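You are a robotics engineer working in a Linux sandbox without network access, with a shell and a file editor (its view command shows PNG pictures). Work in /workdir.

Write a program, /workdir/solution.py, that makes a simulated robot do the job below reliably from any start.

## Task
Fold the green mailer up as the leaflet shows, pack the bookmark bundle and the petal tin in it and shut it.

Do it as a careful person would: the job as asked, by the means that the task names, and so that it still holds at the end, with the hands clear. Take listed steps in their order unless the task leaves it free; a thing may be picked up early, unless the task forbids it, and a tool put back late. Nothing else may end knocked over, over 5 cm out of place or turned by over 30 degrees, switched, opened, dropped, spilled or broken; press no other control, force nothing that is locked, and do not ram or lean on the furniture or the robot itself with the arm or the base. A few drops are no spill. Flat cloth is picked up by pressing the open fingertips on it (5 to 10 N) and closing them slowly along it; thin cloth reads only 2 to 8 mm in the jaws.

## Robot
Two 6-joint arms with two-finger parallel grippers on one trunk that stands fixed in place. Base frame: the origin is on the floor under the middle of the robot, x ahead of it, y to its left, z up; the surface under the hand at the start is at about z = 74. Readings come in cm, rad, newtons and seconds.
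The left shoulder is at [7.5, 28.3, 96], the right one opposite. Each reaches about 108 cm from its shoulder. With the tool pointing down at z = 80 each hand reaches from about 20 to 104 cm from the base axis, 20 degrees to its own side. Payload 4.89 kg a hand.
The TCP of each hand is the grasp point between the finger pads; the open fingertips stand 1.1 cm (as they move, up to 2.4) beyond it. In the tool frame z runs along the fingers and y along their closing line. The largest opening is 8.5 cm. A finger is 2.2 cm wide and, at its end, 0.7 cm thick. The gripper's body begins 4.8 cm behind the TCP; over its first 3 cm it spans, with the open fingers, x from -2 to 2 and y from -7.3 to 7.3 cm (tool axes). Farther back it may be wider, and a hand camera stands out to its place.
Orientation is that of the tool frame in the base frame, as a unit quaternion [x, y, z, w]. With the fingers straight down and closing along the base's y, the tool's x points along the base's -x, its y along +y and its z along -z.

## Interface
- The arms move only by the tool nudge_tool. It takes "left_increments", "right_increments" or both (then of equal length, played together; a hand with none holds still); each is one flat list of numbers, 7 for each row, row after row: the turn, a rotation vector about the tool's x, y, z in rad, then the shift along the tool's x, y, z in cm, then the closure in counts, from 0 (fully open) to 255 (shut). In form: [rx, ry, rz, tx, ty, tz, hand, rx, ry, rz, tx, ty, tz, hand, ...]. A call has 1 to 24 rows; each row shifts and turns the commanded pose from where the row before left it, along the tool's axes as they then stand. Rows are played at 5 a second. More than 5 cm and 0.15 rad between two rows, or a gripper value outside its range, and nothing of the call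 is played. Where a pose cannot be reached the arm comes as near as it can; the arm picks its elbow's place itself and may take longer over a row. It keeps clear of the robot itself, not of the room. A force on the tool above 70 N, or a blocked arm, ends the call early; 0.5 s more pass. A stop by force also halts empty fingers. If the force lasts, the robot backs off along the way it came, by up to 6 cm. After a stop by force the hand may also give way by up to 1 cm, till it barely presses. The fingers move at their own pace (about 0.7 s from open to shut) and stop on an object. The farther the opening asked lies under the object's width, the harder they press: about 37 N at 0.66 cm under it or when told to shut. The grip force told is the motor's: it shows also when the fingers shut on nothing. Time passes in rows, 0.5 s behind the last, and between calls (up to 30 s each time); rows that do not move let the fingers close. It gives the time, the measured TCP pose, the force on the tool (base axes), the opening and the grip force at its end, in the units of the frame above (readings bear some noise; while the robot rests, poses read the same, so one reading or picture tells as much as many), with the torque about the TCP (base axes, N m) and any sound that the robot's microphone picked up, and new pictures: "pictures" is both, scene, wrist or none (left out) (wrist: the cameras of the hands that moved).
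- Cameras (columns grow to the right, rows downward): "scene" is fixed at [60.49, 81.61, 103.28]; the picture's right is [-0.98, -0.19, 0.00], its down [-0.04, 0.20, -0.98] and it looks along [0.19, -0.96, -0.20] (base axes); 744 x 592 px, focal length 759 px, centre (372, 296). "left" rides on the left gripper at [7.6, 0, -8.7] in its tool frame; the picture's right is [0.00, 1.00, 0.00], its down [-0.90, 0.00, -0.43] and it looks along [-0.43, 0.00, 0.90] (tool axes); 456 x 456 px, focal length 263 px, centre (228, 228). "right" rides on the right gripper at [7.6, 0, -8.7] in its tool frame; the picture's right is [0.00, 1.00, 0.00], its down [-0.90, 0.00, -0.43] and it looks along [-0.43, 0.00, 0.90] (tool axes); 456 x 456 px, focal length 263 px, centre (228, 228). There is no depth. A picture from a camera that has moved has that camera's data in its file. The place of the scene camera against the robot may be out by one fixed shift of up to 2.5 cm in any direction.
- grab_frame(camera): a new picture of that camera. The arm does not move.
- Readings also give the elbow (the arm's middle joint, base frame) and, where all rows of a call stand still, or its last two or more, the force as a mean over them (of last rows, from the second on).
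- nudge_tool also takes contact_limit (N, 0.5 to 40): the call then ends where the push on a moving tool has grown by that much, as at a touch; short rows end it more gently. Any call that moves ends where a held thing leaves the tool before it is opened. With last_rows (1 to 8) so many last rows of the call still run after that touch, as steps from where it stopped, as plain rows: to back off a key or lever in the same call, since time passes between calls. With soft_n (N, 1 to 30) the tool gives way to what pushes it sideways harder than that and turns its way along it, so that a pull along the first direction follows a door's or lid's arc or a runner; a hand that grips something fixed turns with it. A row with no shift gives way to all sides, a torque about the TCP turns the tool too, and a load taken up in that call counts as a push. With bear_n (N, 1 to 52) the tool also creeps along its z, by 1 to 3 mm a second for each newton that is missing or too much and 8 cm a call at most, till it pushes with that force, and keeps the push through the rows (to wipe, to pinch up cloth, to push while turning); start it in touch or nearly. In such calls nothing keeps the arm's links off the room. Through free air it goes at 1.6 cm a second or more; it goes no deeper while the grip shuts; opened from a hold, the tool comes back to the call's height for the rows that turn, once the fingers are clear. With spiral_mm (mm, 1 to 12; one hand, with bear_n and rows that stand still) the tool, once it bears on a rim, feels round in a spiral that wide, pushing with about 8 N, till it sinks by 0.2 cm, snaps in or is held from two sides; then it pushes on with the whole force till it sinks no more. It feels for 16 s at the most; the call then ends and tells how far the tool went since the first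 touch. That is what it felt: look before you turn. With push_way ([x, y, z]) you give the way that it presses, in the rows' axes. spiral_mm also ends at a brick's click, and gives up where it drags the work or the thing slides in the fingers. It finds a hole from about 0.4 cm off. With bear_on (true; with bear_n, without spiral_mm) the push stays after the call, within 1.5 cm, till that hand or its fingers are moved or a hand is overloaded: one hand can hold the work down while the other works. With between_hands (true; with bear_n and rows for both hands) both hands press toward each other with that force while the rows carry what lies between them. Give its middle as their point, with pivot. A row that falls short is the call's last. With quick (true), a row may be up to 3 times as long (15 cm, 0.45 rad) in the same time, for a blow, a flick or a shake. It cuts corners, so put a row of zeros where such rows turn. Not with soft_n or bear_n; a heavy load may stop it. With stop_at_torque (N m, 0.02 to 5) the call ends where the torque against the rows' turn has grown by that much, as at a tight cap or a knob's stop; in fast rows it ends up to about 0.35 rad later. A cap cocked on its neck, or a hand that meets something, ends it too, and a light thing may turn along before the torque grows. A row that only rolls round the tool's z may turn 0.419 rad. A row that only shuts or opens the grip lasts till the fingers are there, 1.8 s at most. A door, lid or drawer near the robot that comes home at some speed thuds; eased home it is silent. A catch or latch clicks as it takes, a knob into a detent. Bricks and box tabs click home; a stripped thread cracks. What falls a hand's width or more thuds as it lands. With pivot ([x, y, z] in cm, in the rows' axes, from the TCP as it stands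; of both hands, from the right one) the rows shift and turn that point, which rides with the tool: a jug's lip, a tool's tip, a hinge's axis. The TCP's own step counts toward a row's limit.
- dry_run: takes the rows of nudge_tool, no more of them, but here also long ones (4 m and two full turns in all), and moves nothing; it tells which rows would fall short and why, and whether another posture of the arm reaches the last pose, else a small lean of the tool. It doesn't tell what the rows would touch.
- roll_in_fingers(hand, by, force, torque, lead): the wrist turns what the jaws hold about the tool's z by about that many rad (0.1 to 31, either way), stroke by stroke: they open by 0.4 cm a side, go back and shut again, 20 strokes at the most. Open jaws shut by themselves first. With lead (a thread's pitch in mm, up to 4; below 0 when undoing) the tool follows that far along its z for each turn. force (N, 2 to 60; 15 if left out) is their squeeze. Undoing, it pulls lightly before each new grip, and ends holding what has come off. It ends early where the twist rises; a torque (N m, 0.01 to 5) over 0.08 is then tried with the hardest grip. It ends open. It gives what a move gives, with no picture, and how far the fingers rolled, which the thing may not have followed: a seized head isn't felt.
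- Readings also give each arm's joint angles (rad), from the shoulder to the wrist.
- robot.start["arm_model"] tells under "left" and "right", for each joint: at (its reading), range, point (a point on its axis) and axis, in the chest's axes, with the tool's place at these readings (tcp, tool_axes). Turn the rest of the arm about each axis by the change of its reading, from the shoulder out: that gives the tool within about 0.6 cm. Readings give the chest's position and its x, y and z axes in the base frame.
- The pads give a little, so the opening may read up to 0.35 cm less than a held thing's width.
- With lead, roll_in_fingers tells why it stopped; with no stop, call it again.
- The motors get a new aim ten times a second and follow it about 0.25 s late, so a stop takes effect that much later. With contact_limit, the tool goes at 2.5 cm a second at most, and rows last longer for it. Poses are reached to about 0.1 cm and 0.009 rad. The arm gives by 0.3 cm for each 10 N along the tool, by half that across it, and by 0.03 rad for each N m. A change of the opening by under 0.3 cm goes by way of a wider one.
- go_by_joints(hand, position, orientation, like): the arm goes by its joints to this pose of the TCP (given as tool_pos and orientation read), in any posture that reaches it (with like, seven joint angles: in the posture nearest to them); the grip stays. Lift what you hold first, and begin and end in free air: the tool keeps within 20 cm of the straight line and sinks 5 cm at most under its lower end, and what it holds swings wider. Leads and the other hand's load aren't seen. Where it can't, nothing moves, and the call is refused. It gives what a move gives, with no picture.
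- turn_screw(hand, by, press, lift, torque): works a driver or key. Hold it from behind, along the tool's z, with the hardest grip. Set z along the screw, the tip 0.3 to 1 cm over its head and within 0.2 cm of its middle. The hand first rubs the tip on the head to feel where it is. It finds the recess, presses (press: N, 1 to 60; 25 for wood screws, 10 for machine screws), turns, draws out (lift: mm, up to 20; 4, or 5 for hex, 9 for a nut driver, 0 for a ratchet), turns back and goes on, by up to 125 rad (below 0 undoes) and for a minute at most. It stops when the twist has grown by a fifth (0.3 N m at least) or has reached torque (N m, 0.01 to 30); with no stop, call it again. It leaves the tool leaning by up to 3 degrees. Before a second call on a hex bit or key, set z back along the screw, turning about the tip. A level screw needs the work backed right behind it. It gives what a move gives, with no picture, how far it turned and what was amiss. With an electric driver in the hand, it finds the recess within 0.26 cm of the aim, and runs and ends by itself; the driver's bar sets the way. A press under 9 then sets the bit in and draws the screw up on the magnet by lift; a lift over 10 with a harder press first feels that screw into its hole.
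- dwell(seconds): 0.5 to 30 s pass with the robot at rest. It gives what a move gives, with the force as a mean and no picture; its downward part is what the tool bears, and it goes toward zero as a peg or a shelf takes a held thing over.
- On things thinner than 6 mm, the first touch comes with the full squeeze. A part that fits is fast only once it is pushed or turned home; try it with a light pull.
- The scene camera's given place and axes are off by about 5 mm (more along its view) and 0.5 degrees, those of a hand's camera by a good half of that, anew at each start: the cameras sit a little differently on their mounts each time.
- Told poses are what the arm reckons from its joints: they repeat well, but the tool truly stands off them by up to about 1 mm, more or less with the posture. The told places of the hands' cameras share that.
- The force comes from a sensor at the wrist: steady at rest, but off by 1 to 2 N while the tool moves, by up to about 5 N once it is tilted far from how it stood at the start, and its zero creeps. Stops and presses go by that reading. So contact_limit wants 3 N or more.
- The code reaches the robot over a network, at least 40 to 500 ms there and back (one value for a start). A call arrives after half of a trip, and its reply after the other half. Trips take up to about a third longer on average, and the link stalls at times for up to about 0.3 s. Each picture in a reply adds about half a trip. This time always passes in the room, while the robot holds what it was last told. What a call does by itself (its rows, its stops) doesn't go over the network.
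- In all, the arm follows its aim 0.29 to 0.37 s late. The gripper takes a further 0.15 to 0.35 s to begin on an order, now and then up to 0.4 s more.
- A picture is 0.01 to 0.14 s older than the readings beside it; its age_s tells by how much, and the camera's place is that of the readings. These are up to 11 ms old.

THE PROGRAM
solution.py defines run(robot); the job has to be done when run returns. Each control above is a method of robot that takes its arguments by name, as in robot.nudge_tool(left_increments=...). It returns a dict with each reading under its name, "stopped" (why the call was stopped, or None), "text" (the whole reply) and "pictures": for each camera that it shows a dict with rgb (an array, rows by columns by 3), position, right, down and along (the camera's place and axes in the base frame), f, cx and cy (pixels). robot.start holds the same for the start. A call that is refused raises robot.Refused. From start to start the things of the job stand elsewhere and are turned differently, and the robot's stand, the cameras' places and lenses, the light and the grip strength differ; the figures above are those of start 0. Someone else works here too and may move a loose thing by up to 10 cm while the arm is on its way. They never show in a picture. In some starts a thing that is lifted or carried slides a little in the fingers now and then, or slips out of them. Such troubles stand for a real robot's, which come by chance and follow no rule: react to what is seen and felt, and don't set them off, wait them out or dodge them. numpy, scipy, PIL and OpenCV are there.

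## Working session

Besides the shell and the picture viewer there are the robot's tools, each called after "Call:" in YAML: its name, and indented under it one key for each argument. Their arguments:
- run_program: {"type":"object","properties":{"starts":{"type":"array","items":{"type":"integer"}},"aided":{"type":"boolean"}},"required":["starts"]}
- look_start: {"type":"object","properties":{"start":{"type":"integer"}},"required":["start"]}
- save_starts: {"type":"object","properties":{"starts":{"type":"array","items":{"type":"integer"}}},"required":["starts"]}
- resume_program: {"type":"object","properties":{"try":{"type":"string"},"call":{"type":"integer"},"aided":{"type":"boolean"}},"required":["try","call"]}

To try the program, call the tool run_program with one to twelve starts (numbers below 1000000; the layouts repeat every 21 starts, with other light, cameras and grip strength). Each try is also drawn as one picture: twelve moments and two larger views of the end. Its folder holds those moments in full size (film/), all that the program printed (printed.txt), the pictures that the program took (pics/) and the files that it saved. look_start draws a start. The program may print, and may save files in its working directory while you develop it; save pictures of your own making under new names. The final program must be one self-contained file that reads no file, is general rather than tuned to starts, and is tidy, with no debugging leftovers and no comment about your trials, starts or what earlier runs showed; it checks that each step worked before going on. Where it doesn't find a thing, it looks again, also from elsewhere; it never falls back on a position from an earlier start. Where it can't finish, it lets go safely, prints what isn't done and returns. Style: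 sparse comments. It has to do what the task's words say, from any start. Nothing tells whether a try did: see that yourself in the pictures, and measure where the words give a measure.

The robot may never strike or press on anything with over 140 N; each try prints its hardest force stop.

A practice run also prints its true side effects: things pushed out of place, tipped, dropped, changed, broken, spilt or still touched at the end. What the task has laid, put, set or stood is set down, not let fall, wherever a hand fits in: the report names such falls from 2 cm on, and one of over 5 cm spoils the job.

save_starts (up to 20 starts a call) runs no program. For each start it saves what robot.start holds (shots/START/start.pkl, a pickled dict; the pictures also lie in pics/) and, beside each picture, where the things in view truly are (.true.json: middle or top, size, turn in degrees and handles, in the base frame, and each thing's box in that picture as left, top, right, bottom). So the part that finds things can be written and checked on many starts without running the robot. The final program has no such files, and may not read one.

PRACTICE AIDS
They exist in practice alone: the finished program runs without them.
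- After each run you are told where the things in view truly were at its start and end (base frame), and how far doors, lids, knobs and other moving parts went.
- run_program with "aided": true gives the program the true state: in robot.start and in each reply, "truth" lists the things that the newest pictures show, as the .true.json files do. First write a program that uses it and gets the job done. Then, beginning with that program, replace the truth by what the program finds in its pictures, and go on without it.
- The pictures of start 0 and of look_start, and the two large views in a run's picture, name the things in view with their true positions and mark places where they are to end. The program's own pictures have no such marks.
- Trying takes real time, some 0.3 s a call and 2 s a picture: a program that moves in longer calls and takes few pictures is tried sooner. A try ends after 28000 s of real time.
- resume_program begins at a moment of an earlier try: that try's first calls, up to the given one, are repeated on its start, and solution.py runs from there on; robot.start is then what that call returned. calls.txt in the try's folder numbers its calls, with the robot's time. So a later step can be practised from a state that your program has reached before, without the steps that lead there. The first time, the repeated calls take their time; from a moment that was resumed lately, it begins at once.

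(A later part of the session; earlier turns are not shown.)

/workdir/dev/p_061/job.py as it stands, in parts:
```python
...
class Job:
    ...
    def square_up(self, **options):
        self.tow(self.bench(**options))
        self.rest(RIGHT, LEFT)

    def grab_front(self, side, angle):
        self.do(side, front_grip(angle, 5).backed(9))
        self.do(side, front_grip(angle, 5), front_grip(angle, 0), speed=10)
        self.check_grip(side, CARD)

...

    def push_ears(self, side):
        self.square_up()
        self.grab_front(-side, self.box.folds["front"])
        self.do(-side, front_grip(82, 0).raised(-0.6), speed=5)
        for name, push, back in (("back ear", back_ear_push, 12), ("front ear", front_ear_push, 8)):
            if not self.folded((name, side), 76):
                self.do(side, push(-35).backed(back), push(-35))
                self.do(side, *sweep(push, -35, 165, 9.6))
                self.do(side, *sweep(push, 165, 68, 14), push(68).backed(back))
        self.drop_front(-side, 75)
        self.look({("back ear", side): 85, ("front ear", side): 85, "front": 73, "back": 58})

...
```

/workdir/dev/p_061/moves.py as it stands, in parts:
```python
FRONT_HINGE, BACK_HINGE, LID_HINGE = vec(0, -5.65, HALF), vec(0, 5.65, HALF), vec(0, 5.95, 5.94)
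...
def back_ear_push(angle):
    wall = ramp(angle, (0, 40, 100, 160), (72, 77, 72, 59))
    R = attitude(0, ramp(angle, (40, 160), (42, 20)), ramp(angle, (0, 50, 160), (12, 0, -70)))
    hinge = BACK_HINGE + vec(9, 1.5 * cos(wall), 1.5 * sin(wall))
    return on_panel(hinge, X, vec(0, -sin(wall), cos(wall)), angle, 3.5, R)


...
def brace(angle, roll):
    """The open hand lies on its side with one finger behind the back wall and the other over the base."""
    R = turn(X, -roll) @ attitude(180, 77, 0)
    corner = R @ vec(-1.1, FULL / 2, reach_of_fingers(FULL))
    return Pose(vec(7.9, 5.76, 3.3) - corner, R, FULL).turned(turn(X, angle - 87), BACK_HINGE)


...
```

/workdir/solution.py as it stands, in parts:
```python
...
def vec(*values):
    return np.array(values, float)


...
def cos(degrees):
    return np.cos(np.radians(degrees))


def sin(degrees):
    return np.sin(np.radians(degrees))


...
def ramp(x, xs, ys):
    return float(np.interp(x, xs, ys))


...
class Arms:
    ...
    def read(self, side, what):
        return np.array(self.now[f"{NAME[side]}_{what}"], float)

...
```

```bash
cd /workdir/dev; python3 - <<'E'
p='p/moves.py'; s=open(p).read()
s=s.replace("vec(7.9, 5.76, 3.3)","vec(7.9, 5.82, 3.3)")
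s=s.replace("hinge = BACK_HINGE + vec(9, 1.5 * cos(wall), 1.5 * sin(wall))","hinge = BACK_HINGE + 9 * X + ramp(angle, (-35, 0), (2.3, 1.5)) * vec(0, cos(wall), sin(wall))")
open(p,'w').write(s)
p='p/job.py'; s=open(p).read()
s=s.replace('''    def push_ears(self, side):
        self.square_up()
        self.grab_front(-side, self.box.folds["front"])''','''    def push_ears(self, side):
        self.square_up()
        self.grab_front(-side, max(self.box.folds["front"], 64))''')
open(p,'w').write(s)
E
./mk final; TIPS=1 python3 mock.py 0 99 13 | grep TIP | grep -E 'push_ears|square_walls' | cut -c1-220; awk 'length>120' ../solution.py; wc ../solution.py; cat p/model.py p/find.py
```

```text
  call 58 pull:4<tow:14<square_up:1<push_ears:1<turn_ears:2 l TIP l:0.10(v7)
  call 61 pull:9<tow:14<square_up:1<push_ears:1<turn_ears:2 l TIP l:0.10(v5)
  call 65 grab_front:2<push_ears:2<turn_ears:2 r TIP r:0.41(v8)
  call 67 push_ears:6<turn_ears:2 l TIP l:0.46(v11)
  call 68 push_ears:7<turn_ears:2 l TIP l:0.38(v0)
  call 79 push_ears:6<turn_ears:2 r TIP r:0.46(v11)
  call 80 push_ears:7<turn_ears:2 r TIP r:0.38(v0)
  call 100 square_walls:16<roll_first:2<roll_sides:2 l TIP l:0.33(v4)
  call 102 square_walls:18<roll_first:2<roll_sides:2 l TIP l:-0.30(v3)
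 1441  7774 67085 ../solution.py


def both_halves(half):
    return half + [(-x, y) for x, y in reversed(half)]


def cut_out():
    """Each panel of the blank: its parent, the way it sticks out, its outline from hinge to hinge."""
    panels = {
        "base": (None, None, both_halves([(9.32, -5.65), (9.32, 5.65)])),
        "front": ("base", -Y, both_halves([(9.02, -5.65), (9.02, -11.45)])),
        "back": ("base", Y, both_halves([(9.02, 5.65), (9.02, 11.45)])),
        "lid": ("back", Y, both_halves([(8.25, 11.45), (8.25, 22.37)])),
        "tuck": ("lid", Y, both_halves([(7.7, 22.37), (7.7, 25.3), (7.45, 26.4), (6.7, 27.2), (5.6, 27.5)])),
    }
    ear = [(9.02, 5.95), (13.75, 5.95), (14.2, 6.5), (14.2, 9.6), (11.75, 11.03), (9.02, 11.24)]
    one_side = {
        "front ear": ("front", [(x, -y) for x, y in ear]),
        "back ear": ("back", ear),
        "wing": ("lid", [(8.25, 11.6), (10.05, 12.4), (11.7, 14.1), (13.07, 16.3), (13.07, 20), (8.25, 21.72)]),
        "outer": ("base", [(9.32, -5.65), (15.13, -5.77), (15.13, 5.77), (9.32, 5.65)]),
        "top": ("outer", [(15.13, -5.45), (15.8, -5.4), (15.8, 5.4), (15.13, 5.45)]),
        "inner": ("top", [(15.8, -5.32), (21.38, -5.05), (21.38, 5.05), (15.8, 5.32)]),
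    }
    for side in NAME:
        for name, (parent, outline) in one_side.items():
            parent = (parent, side) if parent in one_side else parent
            panels[name, side] = (parent, side * X, [(side * x, y) for x, y in outline])
    return panels


class Panel:
    def __init__(self, parent, out, outline):
        self.parent, self.out = parent, out
        self.corners = np.array([(x, y, HALF) for x, y in outline])
        self.sides = np.roll(self.corners, -1, axis=0) - self.corners
        normals = np.cross(self.sides, UP) / np.linalg.norm(self.sides, axis=1, keepdims=True)
        self.normals = normals * np.sign((self.corners[0] - self.corners.mean(axis=0)) @ normals[0])

    def outside(self, points):
        """How far points of the flat blank lie outside this panel."""
        return (points @ self.normals.T - (self.corners * self.normals).sum(axis=1)).max(axis=-1)

    def rim(self, spacing=0.4):
        counts = (np.linalg.norm(self.sides, axis=1) / spacing).astype(int)
        points = [corner + side * (k + 0.5) / n for corner, side, n in zip(self.corners, self.sides, counts)
                  for k in range(n)]
        return np.array(points), np.repeat(self.normals, counts, axis=0)


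PANELS = {name: Panel(*spec) for name, spec in cut_out().items()}


def all_rims():
    """Points on the panels' rims: their panel, place and outward normal, and whose crease they lie on, if any."""
    rims = []
    for i, (name, panel) in enumerate(PANELS.items()):
        points, normals = panel.rim()
        crease = np.full(len(points), -1)
        for j, (other, neighbour) in enumerate(PANELS.items()):
            if other == panel.parent or neighbour.parent == name:
                crease[neighbour.outside(points + 0.02 * normals) < 0] = max(i, j)
        rims.append((np.full(len(points), i), points, normals, crease))
    return [np.concatenate(column) for column in zip(*rims)]


RIM_PANEL, RIM, RIM_NORMAL, RIM_CREASE = all_rims()


def carried(frames, panel, points):
    """Points of the flat blank, each carried along by its panel."""
    R, t = (np.array(column)[panel] for column in zip(*frames.values()))
    return np.einsum("nij,nj->ni", R, points) + t


class Mailer(Place):
    """The mailer's place and the angles of its creases."""

    def __init__(self, x, y, yaw, folds=None):
        super().__init__(x, y, yaw)
        self.folds = {**dict.fromkeys(PANELS, 0.0), **(folds or {})}

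    def stepped(self, steps):
        x, y = self.o[:2] + [steps.get(axis, 0) for axis in "xy"]
        folds = {name: angle + steps.get(name, 0) for name, angle in self.folds.items()}
        return Mailer(x, y, self.yaw + steps.get("yaw", 0), folds)

    def folded(self, folds):
        return Mailer(*self.o[:2], self.yaw, self.folds | folds)

    def moved_to(self, place):
        return Mailer(*place.o[:2], place.yaw, self.folds)

    def frames(self):
        """For each panel, the turn and shift that take the flat blank's points to the base frame."""
        frames = {"base": (self.M, self.o)}
        for name, panel in list(PANELS.items())[1:]:
            R, t = frames[panel.parent]
            fold = turn(np.cross(panel.out, UP), self.folds[name])
            frames[name] = R @ fold, t + R @ (panel.corners[0] - fold @ panel.corners[0])
        return frames


def hidden(frames, eye, points, beyond=False):
    """Whether some panel lies between the eye and each point, or anywhere along that ray."""
    blocked = np.zeros(len(points), bool)
    for name, (R, t) in frames.items():
        start, rays = (eye - t) @ R, (points - eye) @ R
        depth = (HALF - start[2]) / (rays[:, 2] + 1e-9)
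        near = beyond or depth < 1 - 0.1 / np.linalg.norm(rays, axis=1)
        blocked |= near & (depth > 0) & (PANELS[name].outside(start + depth[:, None] * rays) < 0.1)
    return blocked


class View:
    """The part of a hand's picture that its fingers leave free. mount corrects the camera's turn and place."""

    def __init__(self, picture, mount):
        self.rgb = np.asarray(picture["rgb"], np.float32)[:int(picture["cy"] + 0.08 * picture["f"])]
        self.told = np.array([picture[key] for key in ("right", "down", "along")], float)
        self.position, self.f = np.array(picture["position"], float), picture["f"]
        self.centre, self.mount = vec(picture["cx"], picture["cy"]) - 0.5, mount
        red, green, blue = cv2.split(cv2.GaussianBlur(self.rgb, (0, 0), 0.6))
        self.green = (green - red) / (green + red + 20)
        ratios = (red / (green + 1))[self.green > 2 * GREEN]
        self.foreign = red - green * (np.median(ratios) if ratios.size else 0.7)
        self.apart = self.foreign / (0.17 * green + 8)
        self.pink = (np.minimum(red - green, 2 * (blue - green) + 50)) / (red + green + 20)
        self.white, self.light = np.log(blue + 10), np.log(red + green + 20)

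    @property
    def eye(self):
        return self.position + self.mount[3:] @ self.told

    @property
    def axes(self):
        return Rotation.from_rotvec(self.mount[:3]).as_matrix() @ self.told

    def pixels(self, points):
        local = (points - self.eye) @ self.axes.T
        return self.centre + self.f * local[..., :2] / np.maximum(local[..., 2:], 1e-3)

    def on_level(self, pixel, z):
        ray = np.append((pixel - self.centre) / self.f, 1) @ self.axes
        return self.eye + ray * (z - self.eye[2]) / min(ray[2], -1e-3)

    def holds(self, pixels, margin=2):
        return ((pixels > margin) & (pixels < vec(*self.green.shape[::-1]) - 1 - margin)).all(axis=-1)

    @staticmethod
    def sample(image, pixels):
        return ndimage.map_coordinates(image, [pixels[..., 1], pixels[..., 0]], order=1, mode="nearest")

    def at(self, image, points):
        """The image's values at points of the room, NaN where they are out of view."""
        pixels = self.pixels(points)
        return np.where(self.holds(pixels), self.sample(image, pixels), np.nan)


class Outline:
    """The points where the green of a mailer should end in a view: at its silhouette and beside its cut edges."""

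    def __init__(self, mailer, view):
        def blocked(points, beyond=False):
            return hidden(frames, view.eye, carried(frames, RIM_PANEL, points), beyond)

        self.view, frames = view, mailer.frames()
        sight = np.array([(view.eye - t) @ R for R, t in frames.values()])[RIM_PANEL] - RIM
        distance = np.linalg.norm(sight, axis=1)
        face, bend = np.sign(sight[:, 2:]), np.array(list(mailer.folds.values()))[RIM_CREASE] * (RIM_CREASE >= 0)
        cut = (RIM_CREASE < 0) & (2 * HALF * (sight * RIM_NORMAL).sum(axis=1) * view.f > distance ** 2)
        corner = RIM + face * HALF * (UP - np.tan(np.radians(np.minimum(bend, 100)) / 2)[:, None] * RIM_NORMAL)
        free = ~cut & (np.abs(sight[:, 2]) > 0.15 * distance) & ((RIM_CREASE < 0) | (face[:, 0] < 0) & (bend > 30))
        free &= ~blocked(corner - 0.15 * RIM_NORMAL) & ~blocked(corner + 0.5 * RIM_NORMAL, True)
        cut &= ~blocked(RIM + 0.15 * RIM_NORMAL)
        kinds = [(free, corner, RIM_NORMAL)]
        kinds += [(cut & blocked(RIM + 3 * HALF * up, True), RIM + HALF * up, 0 * RIM - up) for up in (UP, -UP)]
        keep, points, outward = (np.concatenate(column) for column in zip(*kinds))
        panel, tangent = np.tile(RIM_PANEL, 3), np.tile(np.cross(RIM_NORMAL, UP), (3, 1))
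        keep &= view.holds(view.pixels(carried(frames, panel, points)))
        self.panel, self.points = panel[keep], points[keep]
        self.at = self.pixels(frames)
        along, away = (self.pixels(frames, 0.05 * step[keep]) - self.at for step in (tangent, outward))
        across = along[:, ::-1] * vec(1, -1) / np.linalg.norm(along, axis=1, keepdims=True)
        self.across = across * np.sign((across * away).sum(axis=1, keepdims=True))
        self.scale = view.f / np.tile(distance, 3)[keep]

    def pixels(self, frames, step=0.0):
        return self.view.pixels(carried(frames, self.panel, self.points + step))

    def shift(self, frames):
        return ((self.pixels(frames) - self.at) * self.across).sum(axis=1)

    def edges(self, window):
        """How many pixels farther out the green does end, NaN where it doesn't within window cm."""
        if not len(self.at):
            return np.zeros(0)
        limit = np.maximum(window * self.scale, 1.5)[:, None]
        steps = np.arange(-np.ceil(limit.max()) - 2, np.ceil(limit.max()) + 2.1, 0.5)
        pixels = self.at[:, None] + steps[:, None] * self.across[:, None]
        foreign, apart = self.view.sample(self.view.foreign, pixels), self.view.sample(self.view.apart, pixels)
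        rise, steps = foreign[:, 6:-2] - foreign[:, 2:-6], steps[4:-4]
        ends = (apart[:, :-8] < 1) & (apart[:, 5:-3].clip(min=apart[:, 8:]) > 0.8) & (np.abs(steps) <= limit)
        ends &= (rise > 5) & (rise >= np.roll(rise, 1, axis=1)) & (rise >= np.roll(rise, -1, axis=1))
        best = (ends * np.minimum(rise, 30) / (1 + (steps / limit) ** 2)).argmax(axis=1).clip(1, len(steps) - 2)
        before, peak, after = (rise[np.arange(len(best)), best + k] for k in (-1, 0, 1))
        between = np.clip(0.25 * (after - before) / np.maximum(2 * peak - before - after, 1e-3), -0.25, 0.25)
        return np.where(ends.any(axis=1), steps[best] + between, np.nan)


def fit(mailer, views, spread, mounts=(), windows=(1.2, 0.8, 0.5, 0.3, 0.2, 0.15)):
    """Adjusts the values named in spread, each known about that well, and the given camera mounts."""
    mount_spread = [0.005] * 3 + [0.25] * 3
    sigma = np.array([*spread.values()] + mount_spread * len(mounts))
    moved = np.concatenate([np.zeros(len(spread)), *mounts])
    for window in windows:
        outlines, frames = [Outline(mailer, view) for view in views], mailer.frames()
        found = np.concatenate([outline.edges(window) for outline in outlines])
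        scale = np.concatenate([outline.scale for outline in outlines])
        slopes = []
        for name in spread:
            nudged = mailer.stepped({name: 1e-3}).frames()
            slopes.append(np.concatenate([outline.shift(nudged) for outline in outlines]) / 1e-3)
        for mount in mounts:
            for k in range(6):
                mount[k] += 1e-5
                slopes.append(np.concatenate([outline.shift(frames) for outline in outlines]) / 1e-5)
                mount[k] -= 1e-5
        seen = ~np.isnan(found)
        J, found, step = np.array(slopes).T[seen], found[seen], np.zeros(len(sigma))
        noise = np.maximum(0.4 * window * scale[seen], 0.5)
        for _ in range(5):
            weight = 1 / (noise ** 2 + (found - J @ step) ** 2) ** 2 * noise ** 2 / 4
            step = np.linalg.solve(J.T * weight @ J + np.diag(sigma ** -2.0), J.T * weight @ found - moved / sigma ** 2)
        moved += step
        mailer = mailer.stepped(dict(zip(spread, step)))
        for mount, change in zip(mounts, step[len(spread):].reshape(-1, 6)):
            mount += change
    return mailer


def agreement(mailer, views, names=PANELS, window=0.2):
    """How many outline points of these panels the views confirm, and how many they should show."""
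    chosen = [i for i, name in enumerate(PANELS) if name in names]
    outlines = [Outline(mailer, view) for view in views]
    met = np.concatenate([~np.isnan(outline.edges(window))[np.isin(outline.panel, chosen)] for outline in outlines])
    return met.sum(), len(met)


def grid(xs, ys, z):
    return np.stack(np.meshgrid(xs, ys, [z], indexing="ij"), axis=-1)[:, :, 0]


def off_blank(points):
    """How far points of the mailer's frame lie outside the flat blank."""
    return np.min([panel.outside(points) for panel in PANELS.values()], axis=0)


def green_map(views, z):
    """Cells of 1 cm on the table's level: 1 where the views show green, -1 where not, 0 where none shows it."""
    cells = grid(np.arange(10, 140), np.arange(-110, 110), z)
    votes = sum(np.nan_to_num(np.sign(view.at(view.green, cells) - GREEN)) for view in views)
    return cells, np.sign(votes).astype(np.float32)


def find_blank(views):
    cells, green = green_map(views, TABLE + 2 * HALF)
    around = grid(np.arange(-31, 32), np.arange(-31, 32), 0)
    found = []
    for yaw in range(0, 360, 6):
        off = off_blank(around @ turn(UP, yaw))
        shape = np.select([off < 0.1, off < 3], [1.0, -1.0]).astype(np.float32)
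        likeness = cv2.filter2D(green, -1, shape, borderType=cv2.BORDER_CONSTANT) / np.abs(shape).sum()
        found.append((likeness.max(), *cells.reshape(-1, 3)[likeness.argmax(), :2], yaw))
    likeness, x, y, yaw = max(found)
    if likeness < 0.45:
        return None
    return fit(Mailer(x, y, wrap(yaw)), views, dict(x=3, y=3, yaw=10), windows=(2, 1.2, 0.8, 0.5, 0.4))


def find_table_edge(views, blank):
    """The table's near edge as a place whose y points into the table, and how far it runs along x."""
    def brightening(inward, offset):
        foot = way(inward)[..., None, :] * offset[..., None, None] + TABLE * UP
        points = foot + way(inward - 90)[..., None, :] * along[:, None]
        step = 0.7 * way(inward)[..., None, :]
        seen = []
        for view in views:
            outer, inner, deeper = (view.at(view.light, points + k * step) for k in (-1, 1, 4))
            rise = inner - outer - np.maximum(deeper - inner, 0)
            seen.append(np.where(view.at(view.green, points + step) < GREEN, rise, np.nan))
        return np.nan_to_num(np.fmax.reduce(np.clip(seen, -0.1, 0.5)))

    along, inward, offset = np.arange(-100.0, 100, 4), 0, 55
    for turns, shifts in ((np.arange(-64, 65, 1.0), np.arange(-35, 35, 1.0)), (np.arange(-1, 1, 0.1),) * 2):
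        inward, offset = np.meshgrid(inward + turns, offset + shifts)
        score = brightening(inward, offset).sum(axis=-1)
        score[(way(inward) * blank.o).sum(axis=-1) < offset] = 0
        best = score >= 0.98 * score.max()
        inward, offset = np.median(inward[best]), np.median(offset[best])
    if score.max() < 2:
        return None
    along = np.arange(-100.0, 100)
    stretch = along[ndimage.median_filter(brightening(inward, offset), 9) > 0.2]
    return Place(*(offset * way(inward))[:2], inward - 90), (stretch.min(), stretch.max())


class Thing:
    """Something to pack: white on top, with a pink flower that far from its middle."""

    def __init__(self, name, length, width, height, flower):
        self.name, self.length, self.width, self.height, self.flower = name, length, width, height, flower
        self.round = length == width
        if self.round:
            self.normals = way(np.arange(0, 360, 12.0))
            self.rim = self.normals * (width / 2 - 0.2)
        else:
            beside_band = [x for x in np.arange(-6, 6.1, 0.8) if abs(x) > 1.5]
            sides = [(x * X + s * width / 2 * Y, s * Y) for s in (-1, 1) for x in beside_band]
            ends = [(s * length / 2 * X + y * Y, s * X) for s in (-1, 1) for y in np.arange(-1.75, 1.8, 0.5)]
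            self.rim, self.normals = map(np.array, zip(*sides, *ends))
        self.place = None

    def likeness(self, view, centres, yaw, widths):
        rims = [(self.rim + s * widths[:, None, None] * self.normals) @ turn(UP, yaw).T for s in (-1, 1)]
        inner, outer = (view.at(view.white, centres[:, None, None] + rim) for rim in rims)
        return np.nan_to_num(np.clip(inner - outer, -0.1, 0.25)).mean(axis=(1, 2)) / 0.25

    def match(self, view, flower):
        """The likeliest place of this thing round a flower, and its likeness from 0 to 1."""
        def best_of(candidates, span, widths):
            shifts = grid(np.linspace(-span, span, 11), np.linspace(-span, span, 11), 0).reshape(-1, 3)
            scores = [(self.likeness(view, centre + shifts, yaw, widths), centre, yaw) for centre, yaw in candidates]
            score, centre, yaw = max(scores, key=lambda entry: entry[0].max())
            return score.max(), centre + shifts[score.argmax()], yaw

        yaws = [0] if self.round else np.arange(0, 360, 5.0)
        _, centre, yaw = best_of([(flower - self.flower * way(yaw), yaw) for yaw in yaws], 1.5, vec(0.5))
        yaws = [0] if self.round else yaw + np.arange(-4, 4.1)
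        return best_of([(centre, yaw) for yaw in yaws], 0.5, vec(0.15, 0.3, 0.5))


def flowers(view, z, count=4):
    """The pinkest spots of a view, as points at height z."""
    pink, pixels = view.pink.copy(), np.indices(view.pink.shape)[::-1].transpose(1, 2, 0)
    for _ in range(count):
        peak = pixels.reshape(-1, 2)[pink.argmax()]
        off = np.linalg.norm(pixels - peak, axis=-1) * np.linalg.norm(view.on_level(peak, z) - view.eye) / view.f
        if pink.max() > PINK:
            yield view.on_level(pixels[(off < 2.5) & (pink >= 0.7 * pink.max())].mean(axis=0), z)
        pink[off < 3.5] = 0


def find_thing(thing, views, z=TABLE):
    """Where the thing lies on a surface at height z, or None."""
    found = [thing.match(view, flower) for view in views for flower in flowers(view, z + thing.height)]
    score, centre, yaw = max(found, key=lambda match: match[0], default=(0, None, None))
    return Place(*centre[:2], yaw) if score > 0.75 else None


def relocate(mailer, views, step):
    """The mailer, folded as it is, where it best covers the green within twelve steps of its place."""
    frames, shifts = mailer.frames(), step * grid(np.arange(-12, 13), np.arange(-12, 13), 0).reshape(-1, 1, 3)
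    inside, outside = (carried(frames, RIM_PANEL, RIM + k * RIM_NORMAL)[::4] for k in (-0.3 - step / 2, 0.6 + step / 2))
    probes = [(view, inside, 1) for view in views]
    probes += [(view, outside[~hidden(frames, view.eye, outside, True)], -1) for view in views]
    found = []
    for swing in step * np.arange(-30, 31, 5):
        likeness = 0
        for view, points, sign in probes:
            green = view.at(view.green, (points - mailer.o) @ turn(UP, swing).T + mailer.o + shifts)
            likeness += sign * np.nan_to_num(np.sign(green - GREEN)).sum(axis=1) / max(len(points), 1)
        found.append((likeness.max(), *shifts[likeness.argmax(), 0, :2], swing))
    _, x, y, swing = max(found)
    return mailer.stepped(dict(x=x, y=y, yaw=swing))


def confirmed(mailer, views, names=PANELS, share=0.55):
    met, due = agreement(mailer, views, names)
    return met >= share * due


def merit(mailer, views, window=0.2):
    met, due = agreement(mailer, views, window=window)
    return met - 0.3 * due


def likeliest(mailers, views, window=0.2):
    return max(mailers, key=lambda mailer: merit(mailer, views, window))


def measure(mailer, views, loose, fast=()):
    """The mailer as the views show it. The creases in loose have just been worked, those in fast are locked."""
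    def fitted(guess, loose, windows):
        rough = dict(x=1, y=1, yaw=4) | {name: 8.0 for name in loose if name not in fast}
        return fit(fit(guess, views, rough, windows=windows), views, spread | rough, windows=(0.4, 0.3, 0.2, 0.15))

    spread = {name: 2.0 for name in list(PANELS)[1:] if name not in fast}
    moved = relocate(relocate(mailer, views, 1.0), views, 0.2)
    best = likeliest([fitted(mailer, loose, (1.2, 0.8, 0.5)), fitted(moved, loose, (0.5,))], views)
    for name in spread:
        if not confirmed(best, views, [name]):
            angles = [*range(-10, 121, 6), *best.folds[name] + np.arange(-9, 10, 2)]
            guess = likeliest([best.folded({name: angle}) for angle in angles], views, 0.3)
            if merit(guess, views, 0.3) > merit(best, views, 0.3) + 4:
                best = likeliest([best, fitted(guess, [name], (0.3,))], views)
    return best


def stands_out(mailer, views):
    """Whether green is seen above the mailer, where nothing of it should be."""
    above = mailer.point(grid(np.arange(-7, 8), np.arange(-6, 7), 13)).reshape(-1, 3)
    green = [view.at(view.green, above[~hidden(mailer.frames(), view.eye, above, True)]) > GREEN for view in views]
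    return np.concatenate(green).sum() > 30
```

```bash
cd /workdir/dev; cp -r p p_062; ./mk final; md5sum ../solution.py; grep -nE 'truth|open\(|DevJob|OPT' ../solution.py
```

```text
170bbd18ad369e7385df71c5f672c7fe  ../solution.py
```

Call:
run_program:
  starts: [210,211,212,213,215,217,219,222,226,230]

```text
start 210: the program ran to its end; ended at 677 s after 238 calls; force stops 0; side effects: none; picture: runs/062_start210/film.png
truly, at the start (base frame, cm): green mailer middle [78.6, 5.4, 74.1], turned -137.0 degrees; bookmark bundle middle [74.5, 26.1, 74.8], turned -166.0 degrees; green mailer inside top [78.8, 5.1, 74.3], turned -137.0 degrees; petal tin middle [86.8, -25.2, 74.9], turned -115.0 degrees; green mailer right inner wall middle [64.8, -7.2, 74.1], turned to 0.0 degrees (shut 90.0, open 0.0); green mailer right wall top middle [67.2, -5.0, 74.1], turned to 0.0 degrees (shut 90.0, open 0.0); green mailer right back ear middle [75.8, -8.5, 74.1], turned to 0.0 degrees (shut 90.0, open 0.0); green mailer right outer wall middle [69.5, -2.9, 74.1], turned to -0.0 degrees (shut 90.0, open 0.0); green mailer right lid wing middle [82.5, -14.1, 74.1], turned to 0.0 degrees (shut 90.0, open 0.0); green mailer right front ear middle [64.4, 3.9, 74.1], turned to -0.0 degrees (shut 90.0, open 0.0); green mailer back wall middle [84.4, -0.9, 74.1], turned to -0.0 degrees (shut 90.0, open 0.0); green mailer front wall middle [72.8, 11.7, 74.1], turned to 0.0 degrees (shut 90.0, open 0.0); green mailer lid middle [90.0, -7.1, 74.1], turned to -0.0 degrees (shut 90.0, open 0.0); green mailer left front ear middle [81.3, 19.4, 74.1], turned to -0.0 degrees (shut 90.0, open 0.0); green mailer tuck flap middle [95.5, -13.0, 74.1], turned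 to -0.0 degrees (shut 90.0, open 0.0)
truly, at the end (base frame, cm): green mailer middle [69.7, 6.6, 74.1], turned -89.0 degrees; green mailer lid middle [70.1, 6.6, 79.9], turned to 92.7 degrees (shut 90.0, open 0.0); green mailer tuck flap middle [64.4, 6.5, 77.4], turned to 86.0 degrees (shut 90.0, open 0.0); green mailer right wall top middle [69.9, -2.4, 79.9], turned to 91.3 degrees (shut 90.0, open 0.0); green mailer left wall top middle [69.4, 15.6, 79.9], turned to 91.7 degrees (shut 90.0, open 0.0); green mailer front wall middle [63.8, 6.4, 77.0], turned to 85.6 degrees (shut 90.0, open 0.0); green mailer right lid wing middle [70.2, -1.6, 77.8], turned to 88.8 degrees (shut 90.0, open 0.0); green mailer left lid wing middle [69.8, 14.8, 77.8], turned to 88.8 degrees (shut 90.0, open 0.0); green mailer right front ear middle [66.5, -2.5, 77.1], turned to 89.5 degrees (shut 90.0, open 0.0); green mailer left front ear middle [66.0, 15.5, 77.1], turned to 89.5 degrees (shut 90.0, open 0.0); green mailer right inner wall middle [69.9, -2.0, 77.1], turned to 88.0 degrees (shut 90.0, open 0.0); green mailer left inner wall middle [69.4, 15.2, 77.1], turned to 87.6 degrees (shut 90.0, open 0.0); green mailer back wall middle [75.4, 6.7, 77.1], turned to 87.4 degrees (shut 90.0, open 0.0); green mailer right outer wall middle [69.9, -2.8, 77.1], turned to 89.5 degrees (shut 90.0, open 0.0); green mailer left outer wall middle [69.4, 15.9, 77.1], turned to 89.5 degrees (shut 90.0, open 0.0)
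truly, parts that move: green mailer right inner wall turns from 90 (shut) to 0 (open) degrees: 0 at the start, 0 to 109.7 on the way, 88 at the end; green mailer right wall top turns from 90 (shut) to 0 (open) degrees: 0 at the start, 0 to 98.2 on the way, 91.3 at the end; green mailer right back ear turns from 90 (shut) to 0 (open) degrees: 0 at the start, -2.4 to 159.9 on the way, 89.5 at the end; green mailer right outer wall turns from 90 (shut) to 0 (open) degrees: -0 at the start, -0 to 90.4 on the way, 89.5 at the end; green mailer right lid wing turns from 90 (shut) to 0 (open) degrees: 0 at the start, 0 to 169 on the way, 88.8 at the end; green mailer right front ear turns from 90 (shut) to 0 (open) degrees: -0 at the start, -1 to 165.4 on the way, 89.5 at the end; green mailer back wall turns from 90 (shut) to 0 (open) degrees: -0 at the start, -0 to 136.1 on the way, 87.4 at the end; green mailer front wall turns from 90 (shut) to 0 (open) degrees: 0 at the start, -0.3 to 134.8 on the way, 85.6 at the end

start 211: the program ran to its end; ended at 757 s after 256 calls; force stops 0; side effects: none; picture: runs/062_start211/film.png
truly, at the start (base frame, cm): green mailer middle [86.4, 2.2, 74.1], turned 129.0 degrees; bookmark bundle middle [86.7, 32.1, 74.8], turned -32.0 degrees; green mailer inside top [86.1, 2.0, 74.3], turned 129.0 degrees; petal tin middle [93.2, -31.1, 74.9], turned 129.0 degrees; green mailer left lid wing middle [79.7, -16.6, 74.1], turned to 0.0 degrees (shut 90.0, open 0.0); green mailer tuck flap middle [67.1, -13.6, 74.1], turned to -0.0 degrees (shut 90.0, open 0.0); green mailer right inner wall middle [74.6, 16.7, 74.1], turned to 0.0 degrees (shut 90.0, open 0.0); green mailer lid middle [73.3, -8.5,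 74.1], turned to -0.0 degrees (shut 90.0, open 0.0); green mailer right wall top middle [76.6, 14.2, 74.1], turned to 0.0 degrees (shut 90.0, open 0.0); green mailer left back ear middle [87.1, -12.0, 74.1], turned to 0.0 degrees (shut 90.0, open 0.0); green mailer right outer wall middle [78.6, 11.7, 74.1], turned to -0.0 degrees (shut 90.0, open 0.0); green mailer right back ear middle [72.6, 5.8, 74.1], turned to 0.0 degrees (shut 90.0, open 0.0); green mailer right front ear middle [85.6, 16.4, 74.1], turned to -0.0 degrees (shut 90.0, open 0.0); green mailer back wall middle [79.8, -3.2, 74.1], turned to -0.0 degrees (shut 90.0, open 0.0); green mailer right lid wing middle [66.7, -0.6, 74.1], turned to 0.0 degrees (shut 90.0, open 0.0)
truly, at the end (base frame, cm): green mailer middle [69.2, 5.6, 74.1], turned -89.0 degrees; green mailer lid middle [69.9, 5.6, 79.9], turned to 95.2 degrees (shut 90.0, open 0.0); green mailer left wall top middle [69.1, 14.6, 80.0], turned to 88.7 degrees (shut 90.0, open 0.0); green mailer tuck flap middle [64.1, 5.6, 77.4], turned to 83.3 degrees (shut 90.0, open 0.0); green mailer right wall top middle [69.3, -3.4, 80.0], turned to 87.7 degrees (shut 90.0, open 0.0); green mailer front wall middle [63.4, 5.6, 77.0], turned to 86.8 degrees (shut 90.0, open 0.0); green mailer left lid wing middle [69.7, 13.8, 77.8], turned to 90.5 degrees (shut 90.0, open 0.0); green mailer right lid wing middle [69.9, -2.6, 77.8], turned to 89.8 degrees (shut 90.0, open 0.0); green mailer left front ear middle [65.8, 14.6, 77.1], turned to 89.5 degrees (shut 90.0, open 0.0); green mailer right front ear middle [66.0, -3.4, 77.1], turned to 89.5 degrees (shut 90.0, open 0.0); green mailer left inner wall middle [69.1, 14.3, 77.1], turned to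 90.6 degrees (shut 90.0, open 0.0); green mailer right inner wall middle [69.3, -3.0, 77.1], turned to 91.6 degrees (shut 90.0, open 0.0); green mailer back wall middle [75.1, 5.7, 77.1], turned to 84.8 degrees (shut 90.0, open 0.0); green mailer left outer wall middle [69.1, 15.0, 77.1], turned to 89.5 degrees (shut 90.0, open 0.0); green mailer right outer wall middle [69.3, -3.7, 77.1], turned to 89.5 degrees (shut 90.0, open 0.0)
truly, parts that move: green mailer left lid wing turns from 90 (shut) to 0 (open) degrees: 0 at the start, 0 to 172 on the way, 90.5 at the end; green mailer tuck flap turns from 90 (shut) to 0 (open) degrees: -0 at the start, -0 to 105.6 on the way, 83.3 at the end; green mailer right inner wall turns from 90 (shut) to 0 (open) degrees: 0 at the start, -0.1 to 104.8 on the way, 91.6 at the end; green mailer lid turns from 90 (shut) to 0 (open) degrees: -0 at the start, -5.1 to 95.2 on the way, 95.2 at the end; green mailer right wall top turns from 90 (shut) to 0 (open) degrees: 0 at the start, -0.3 to 91.2 on the way, 87.7 at the end; green mailer left back ear turns from 90 (shut) to 0 (open) degrees: 0 at the start, -2.2 to 161.8 on the way, 89.5 at the end; green mailer right outer wall turns from 90 (shut) to 0 (open) degrees: -0 at the start, -0.2 to 90.4 on the way, 89.5 at the end; green mailer right back ear turns from 90 (shut) to 0 (open) degrees: 0 at the start, -2.2 to 162 on the way, 89.4 at the end

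start 212: the program ran to its end; ended at 702 s after 263 calls; force stops 0; side effects: none; picture: runs/062_start212/film.png
truly, at the start (base frame, cm): green mailer middle [82.0, -6.4, 74.1], turned 145.0 degrees; bookmark bundle middle [100.7, 21.5, 74.8], turned -113.0 degrees; green mailer inside top [81.8, -6.8, 74.3], turned 145.0 degrees; petal tin middle [75.0, -39.0, 74.9], turned 134.0 degrees; green mailer tuck flap middle [67.7, -26.9, 74.1], turned to -0.0 degrees (shut 90.0, open 0.0); green mailer lid middle [72.3, -20.3, 74.1], turned to -0.0 degrees (shut 90.0, open 0.0); green mailer left lid wing middle [80.7, -26.3, 74.1], turned to 0.0 degrees (shut 90.0, open 0.0); green mailer right lid wing middle [63.8, -14.5, 74.1], turned to 0.0 degrees (shut 90.0, open 0.0); green mailer right inner wall middle [66.8, 4.3, 74.1], turned to 0.0 degrees (shut 90.0, open 0.0); green mailer right wall top middle [69.4, 2.4, 74.1], turned to 0.0 degrees (shut 90.0, open 0.0); green mailer right front ear middle [77.5, 7.0, 74.1], turned to -0.0 degrees (shut 90.0, open 0.0); green mailer back wall middle [77.1, -13.5, 74.1], turned to -0.0 degrees (shut 90.0, open 0.0); green mailer right outer wall middle [72.0, 0.6, 74.1], turned to -0.0 degrees (shut 90.0, open 0.0); green mailer left back ear middle [86.6, -19.9, 74.1], turned to 0.0 degrees (shut 90.0, open 0.0); green mailer right back ear middle [67.8, -6.7, 74.1], turned to 0.0 degrees (shut 90.0, open 0.0); green mailer front wall middle [86.9, 0.5, 74.1], turned to 0.0 degrees (shut 90.0, open 0.0)
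truly, at the end (base frame, cm): green mailer middle [74.4, 6.0, 74.1], turned -89.0 degrees; green mailer lid middle [75.1, 6.0, 80.0], turned to 94.4 degrees (shut 90.0, open 0.0); green mailer tuck flap middle [69.3, 5.9, 77.5], turned to 83.8 degrees (shut 90.0, open 0.0); green mailer left wall top middle [74.3, 15.0, 79.9], turned to 91.8 degrees (shut 90.0, open 0.0); green mailer right wall top middle [74.5, -3.0, 79.9], turned to 90.7 degrees (shut 90.0, open 0.0); green mailer front wall middle [68.5, 5.9, 77.0], turned to 84.5 degrees (shut 90.0, open 0.0); green mailer left lid wing middle [74.9, 14.2, 77.8], turned to 88.8 degrees (shut 90.0, open 0.0); green mailer right lid wing middle [75.1, -2.2, 77.8], turned to 88.8 degrees (shut 90.0, open 0.0); green mailer left front ear middle [70.9, 15.0, 77.1], turned to 89.4 degrees (shut 90.0, open 0.0); green mailer right front ear middle [71.1, -3.1, 77.1], turned to 89.4 degrees (shut 90.0, open 0.0); green mailer left inner wall middle [74.4, 14.6, 77.1], turned to 87.5 degrees (shut 90.0, open 0.0); green mailer right inner wall middle [74.5, -2.7, 77.1], turned to 88.6 degrees (shut 90.0, open 0.0); green mailer back wall middle [80.3, 6.1, 77.1], turned to 85.2 degrees (shut 90.0, open 0.0); green mailer left outer wall middle [74.3, 15.3, 77.1], turned to 89.5 degrees (shut 90.0, open 0.0); green mailer right outer wall middle [74.6, -3.4, 77.1], turned to 89.5 degrees (shut 90.0, open 0.0)
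truly, parts that move: green mailer tuck flap turns from 90 (shut) to 0 (open) degrees: -0 at the start, -0.9 to 101.9 on the way, 83.8 at the end; green mailer lid turns from 90 (shut) to 0 (open) degrees: -0 at the start, -5.3 to 94.4 on the way, 94.4 at the end; green mailer left lid wing turns from 90 (shut) to 0 (open) degrees: 0 at the start, 0 to 169.8 on the way, 88.8 at the end; green mailer right lid wing turns from 90 (shut) to 0 (open) degrees: 0 at the start, 0 to 169.8 on the way, 88.8 at the end; green mailer right inner wall turns from 90 (shut) to 0 (open) degrees: 0 at the start, 0 to 108 on the way, 88.6 at the end; green mailer right wall top turns from 90 (shut) to 0 (open) degrees: 0 at the start, 0 to 97.9 on the way, 90.7 at the end; green mailer right front ear turns from 90 (shut) to 0 (open) degrees: -0 at the start, -1.9 to 162.1 on the way, 89.4 at the end; green mailer back wall turns from 90 (shut) to 0 (open) degrees: -0 at the start, -0 to 136.7 on the way, 85.2 at the end

start 213: the program ran to its end; ended at 725 s after 268 calls; force stops 1, the hardest at 70 N; side effects: none; picture: runs/062_start213/film.png
truly, at the start (base frame, cm): green mailer middle [80.2, -22.5, 74.1], turned 22.0 degrees; bookmark bundle middle [79.6, 24.1, 74.8], turned 62.0 degrees; green mailer inside top [80.1, -22.1, 74.3], turned 22.0 degrees; petal tin middle [75.2, -43.4, 74.9], turned 10.0 degrees; green mailer tuck flap middle [70.8, 0.6, 74.1], turned to -0.0 degrees (shut 90.0, open 0.0); green mailer lid middle [73.8, -6.8, 74.1], turned to -0.0 degrees (shut 90.0, open 0.0); green mailer left lid wing middle [64.2, -10.7, 74.1], turned to 0.0 degrees (shut 90.0, open 0.0); green mailer left front ear middle [72.8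, -34.7, 74.1], turned to -0.0 degrees (shut 90.0, open 0.0); green mailer left inner wall middle [63.0, -29.6, 74.1], turned to 0.0 degrees (shut 90.0, open 0.0); green mailer left wall top middle [65.9, -28.4, 74.1], turned to 0.0 degrees (shut 90.0, open 0.0); green mailer left outer wall middle [68.9, -27.2, 74.1], turned to -0.0 degrees (shut 90.0, open 0.0); green mailer right lid wing middle [83.3, -2.8, 74.1], turned to 0.0 degrees (shut 90.0, open 0.0); green mailer back wall middle [77.0, -14.6, 74.1], turned to -0.0 degrees (shut 90.0, open 0.0); green mailer left back ear middle [66.4, -19.1, 74.1], turned to 0.0 degrees (shut 90.0, open 0.0); green mailer front wall middle [83.5, -30.4, 74.1], turned to 0.0 degrees (shut 90.0, open 0.0); green mailer right back ear middle [87.7, -10.4, 74.1], turned to 0.0 degrees (shut 90.0, open 0.0)
truly, at the end (base frame, cm): green mailer middle [69.6, 6.8, 74.1], turned -88.0 degrees; green mailer lid middle [70.3, 6.9, 79.9], turned to 95.8 degrees (shut 90.0, open 0.0); green mailer right wall top middle [69.9, -2.2, 80.0], turned to 90.0 degrees (shut 90.0, open 0.0); green mailer tuck flap middle [64.6, 6.7, 77.4], turned to 82.4 degrees (shut 90.0, open 0.0); green mailer left wall top middle [69.3, 15.9, 79.9], turned to 91.0 degrees (shut 90.0, open 0.0); green mailer front wall middle [63.7, 6.6, 77.0], turned to 84.6 degrees (shut 90.0, open 0.0); green mailer right lid wing middle [70.5, -1.4, 77.8], turned to 89.1 degrees (shut 90.0, open 0.0); green mailer left lid wing middle [70.0, 15.1, 77.8], turned to 89.4 degrees (shut 90.0, open 0.0); green mailer right front ear middle [66.5, -2.3, 77.1], turned to 89.4 degrees (shut 90.0, open 0.0); green mailer left front ear middle [65.9, 15.7, 77.1], turned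 to 89.4 degrees (shut 90.0, open 0.0); green mailer right inner wall middle [69.9, -1.8, 77.1], turned to 89.3 degrees (shut 90.0, open 0.0); green mailer left inner wall middle [69.3, 15.5, 77.1], turned to 88.3 degrees (shut 90.0, open 0.0); green mailer back wall middle [75.6, 7.0, 77.1], turned to 84.3 degrees (shut 90.0, open 0.0); green mailer right outer wall middle [69.9, -2.5, 77.1], turned to 89.5 degrees (shut 90.0, open 0.0); green mailer left outer wall middle [69.3, 16.2, 77.1], turned to 89.5 degrees (shut 90.0, open 0.0)
truly, parts that move: green mailer tuck flap turns from 90 (shut) to 0 (open) degrees: -0 at the start, -0.2 to 107.4 on the way, 82.4 at the end; green mailer lid turns from 90 (shut) to 0 (open) degrees: -0 at the start, -5.1 to 95.8 on the way, 95.8 at the end; green mailer left lid wing turns from 90 (shut) to 0 (open) degrees: 0 at the start, 0 to 171.9 on the way, 89.4 at the end; green mailer left front ear turns from 90 (shut) to 0 (open) degrees: -0 at the start, -3.4 to 162.4 on the way, 89.4 at the end; green mailer left inner wall turns from 90 (shut) to 0 (open) degrees: 0 at the start, 0 to 110.2 on the way, 88.3 at the end; green mailer left wall top turns from 90 (shut) to 0 (open) degrees: 0 at the start, 0 to 98.9 on the way, 91 at the end; green mailer left outer wall turns from 90 (shut) to 0 (open) degrees: -0 at the start, -0.9 to 90.4 on the way, 89.5 at the end; green mailer right lid wing turns from 90 (shut) to 0 (open) degrees: 0 at the start, 0 to 171.6 on the way, 89.1 at the end

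start 215: the program ran to its end; ended at 683 s after 252 calls; force stops 0; side effects: none; picture: runs/062_start215/film.png
truly, at the start (base frame, cm): green mailer middle [70.3, 6.1, 74.1], turned -74.0 degrees; bookmark bundle middle [74.0, 38.2, 74.8], turned 67.0 degrees; green mailer inside top [70.7, 6.2, 74.3], turned -74.0 degrees; petal tin middle [73.2, -31.2, 74.9], turned 110.0 degrees; green mailer right front ear middle [65.4, -7.3, 74.1], turned to -0.0 degrees (shut 90.0, open 0.0); green mailer right inner wall middle [75.4, -11.9, 74.1], turned to 0.0 degrees (shut 90.0, open 0.0); green mailer right wall top middle [74.6, -8.8, 74.1], turned to 0.0 degrees (shut 90.0, open 0.0); green mailer right outer wall middle [73.7, -5.7, 74.1], turned to -0.0 degrees (shut 90.0, open 0.0); green mailer front wall middle [62.1, 3.8, 74.1], turned to 0.0 degrees (shut 90.0, open 0.0)
truly, at the end (base frame, cm): green mailer middle [69.8, 6.4, 74.1], turned -88.0 degrees; green mailer lid middle [70.5, 6.4, 79.9], turned to 95.6 degrees (shut 90.0, open 0.0); green mailer tuck flap middle [64.7, 6.2, 77.4], turned to 82.6 degrees (shut 90.0, open 0.0); green mailer right wall top middle [70.1, -2.6, 80.0], turned to 86.9 degrees (shut 90.0, open 0.0); green mailer left wall top middle [69.5, 15.4, 80.0], turned to 90.2 degrees (shut 90.0, open 0.0); green mailer front wall middle [63.9, 6.2, 77.0], turned to 85.2 degrees (shut 90.0, open 0.0); green mailer right lid wing middle [70.7, -1.8, 77.8], turned to 88.9 degrees (shut 90.0, open 0.0); green mailer left lid wing middle [70.2, 14.7, 77.8], turned to 88.8 degrees (shut 90.0, open 0.0); green mailer right front ear middle [66.7, -2.7, 77.1], turned to 89.4 degrees (shut 90.0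, open 0.0); green mailer left front ear middle [66.1, 15.3, 77.1], turned to 89.4 degrees (shut 90.0, open 0.0); green mailer right inner wall middle [70.1, -2.2, 77.1], turned to 92.4 degrees (shut 90.0, open 0.0); green mailer left inner wall middle [69.5, 15.1, 77.1], turned to 89.1 degrees (shut 90.0, open 0.0); green mailer back wall middle [75.7, 6.6, 77.1], turned to 84.2 degrees (shut 90.0, open 0.0); green mailer right outer wall middle [70.1, -2.9, 77.1], turned to 89.5 degrees (shut 90.0, open 0.0); green mailer left outer wall middle [69.5, 15.8, 77.1], turned to 89.5 degrees (shut 90.0, open 0.0)
truly, parts that move: green mailer right front ear turns from 90 (shut) to 0 (open) degrees: -0 at the start, -2.4 to 162.9 on the way, 89.4 at the end; green mailer right inner wall turns from 90 (shut) to 0 (open) degrees: 0 at the start, 0 to 107.8 on the way, 92.4 at the end; green mailer right wall top turns from 90 (shut) to 0 (open) degrees: 0 at the start, 0 to 98.2 on the way, 86.9 at the end; green mailer right outer wall turns from 90 (shut) to 0 (open) degrees: -0 at the start, -0 to 90.4 on the way, 89.5 at the end; green mailer front wall turns from 90 (shut) to 0 (open) degrees: 0 at the start, 0 to 135.7 on the way, 85.2 at the end; green mailer left inner wall turns from 90 (shut) to 0 (open) degrees: 0 at the start, 0 to 109.1 on the way, 89.1 at the end; green mailer left back ear turns from 90 (shut) to 0 (open) degrees: 0 at the start, -1.7 to 160.1 on the way, 89.4 at the end; green mailer left lid wing turns from 90 (shut) to 0 (open) degrees: 0 at the start, 0 to 166.4 on the way, 88.8 at the end

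start 217: the program ran to its end; ended at 877 s after 278 calls; force stops 0; side effects: none; picture: runs/062_start217/film.png
truly, at the start (base frame, cm): green mailer middle [68.3, -41.4, 74.1], turned -98.0 degrees; bookmark bundle middle [95.6, -26.6, 74.8], turned 56.0 degrees; green mailer inside top [68.7, -41.4, 74.3], turned -98.0 degrees; petal tin middle [41.5, -60.0, 74.9], turned -129.0 degrees; green mailer left inner wall middle [70.8, -22.9, 74.1], turned to 0.0 degrees (shut 90.0, open 0.0); green mailer left front ear middle [61.5, -28.9, 74.1], turned to -0.0 degrees (shut 90.0, open 0.0); green mailer left wall top middle [70.4, -26.0, 74.1], turned to 0.0 degrees (shut 90.0, open 0.0); green mailer left outer wall middle [69.9, -29.3, 74.1], turned to -0.0 degrees (shut 90.0, open 0.0)
truly, at the end (base frame, cm): green mailer middle [68.6, -31.6, 74.1], turned -81.0 degrees; green mailer lid middle [69.3, -31.5, 79.9], turned to 95.4 degrees (shut 90.0, open 0.0); green mailer tuck flap middle [63.6, -32.4, 77.4], turned to 82.8 degrees (shut 90.0, open 0.0); green mailer right wall top middle [70.0, -40.5, 80.0], turned to 90.0 degrees (shut 90.0, open 0.0); green mailer left wall top middle [67.1, -22.7, 80.0], turned to 89.6 degrees (shut 90.0, open 0.0); green mailer front wall middle [62.8, -32.5, 77.0], turned to 84.9 degrees (shut 90.0, open 0.0); green mailer right lid wing middle [70.5, -39.5, 77.8], turned to 91.1 degrees (shut 90.0, open 0.0); green mailer left lid wing middle [67.9, -23.4, 77.8], turned to 89.6 degrees (shut 90.0, open 0.0); green mailer right front ear middle [66.7, -41.0, 77.1], turned to 89.4 degrees (shut 90.0, open 0.0); green mailer left front ear middle [63.8, -23.2, 77.1], turned to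 89.4 degrees (shut 90.0, open 0.0); green mailer right inner wall middle [70.0, -40.1, 77.1], turned to 89.2 degrees (shut 90.0, open 0.0); green mailer left inner wall middle [67.2, -23.0, 77.1], turned to 89.7 degrees (shut 90.0, open 0.0); green mailer back wall middle [74.4, -30.6, 77.1], turned to 84.6 degrees (shut 90.0, open 0.0); green mailer right outer wall middle [70.1, -40.8, 77.1], turned to 89.5 degrees (shut 90.0, open 0.0); green mailer left outer wall middle [67.1, -22.3, 77.1], turned to 89.5 degrees (shut 90.0, open 0.0); green mailer left back ear middle [70.5, -22.1, 77.1], turned to 89.4 degrees (shut 90.0, open 0.0)
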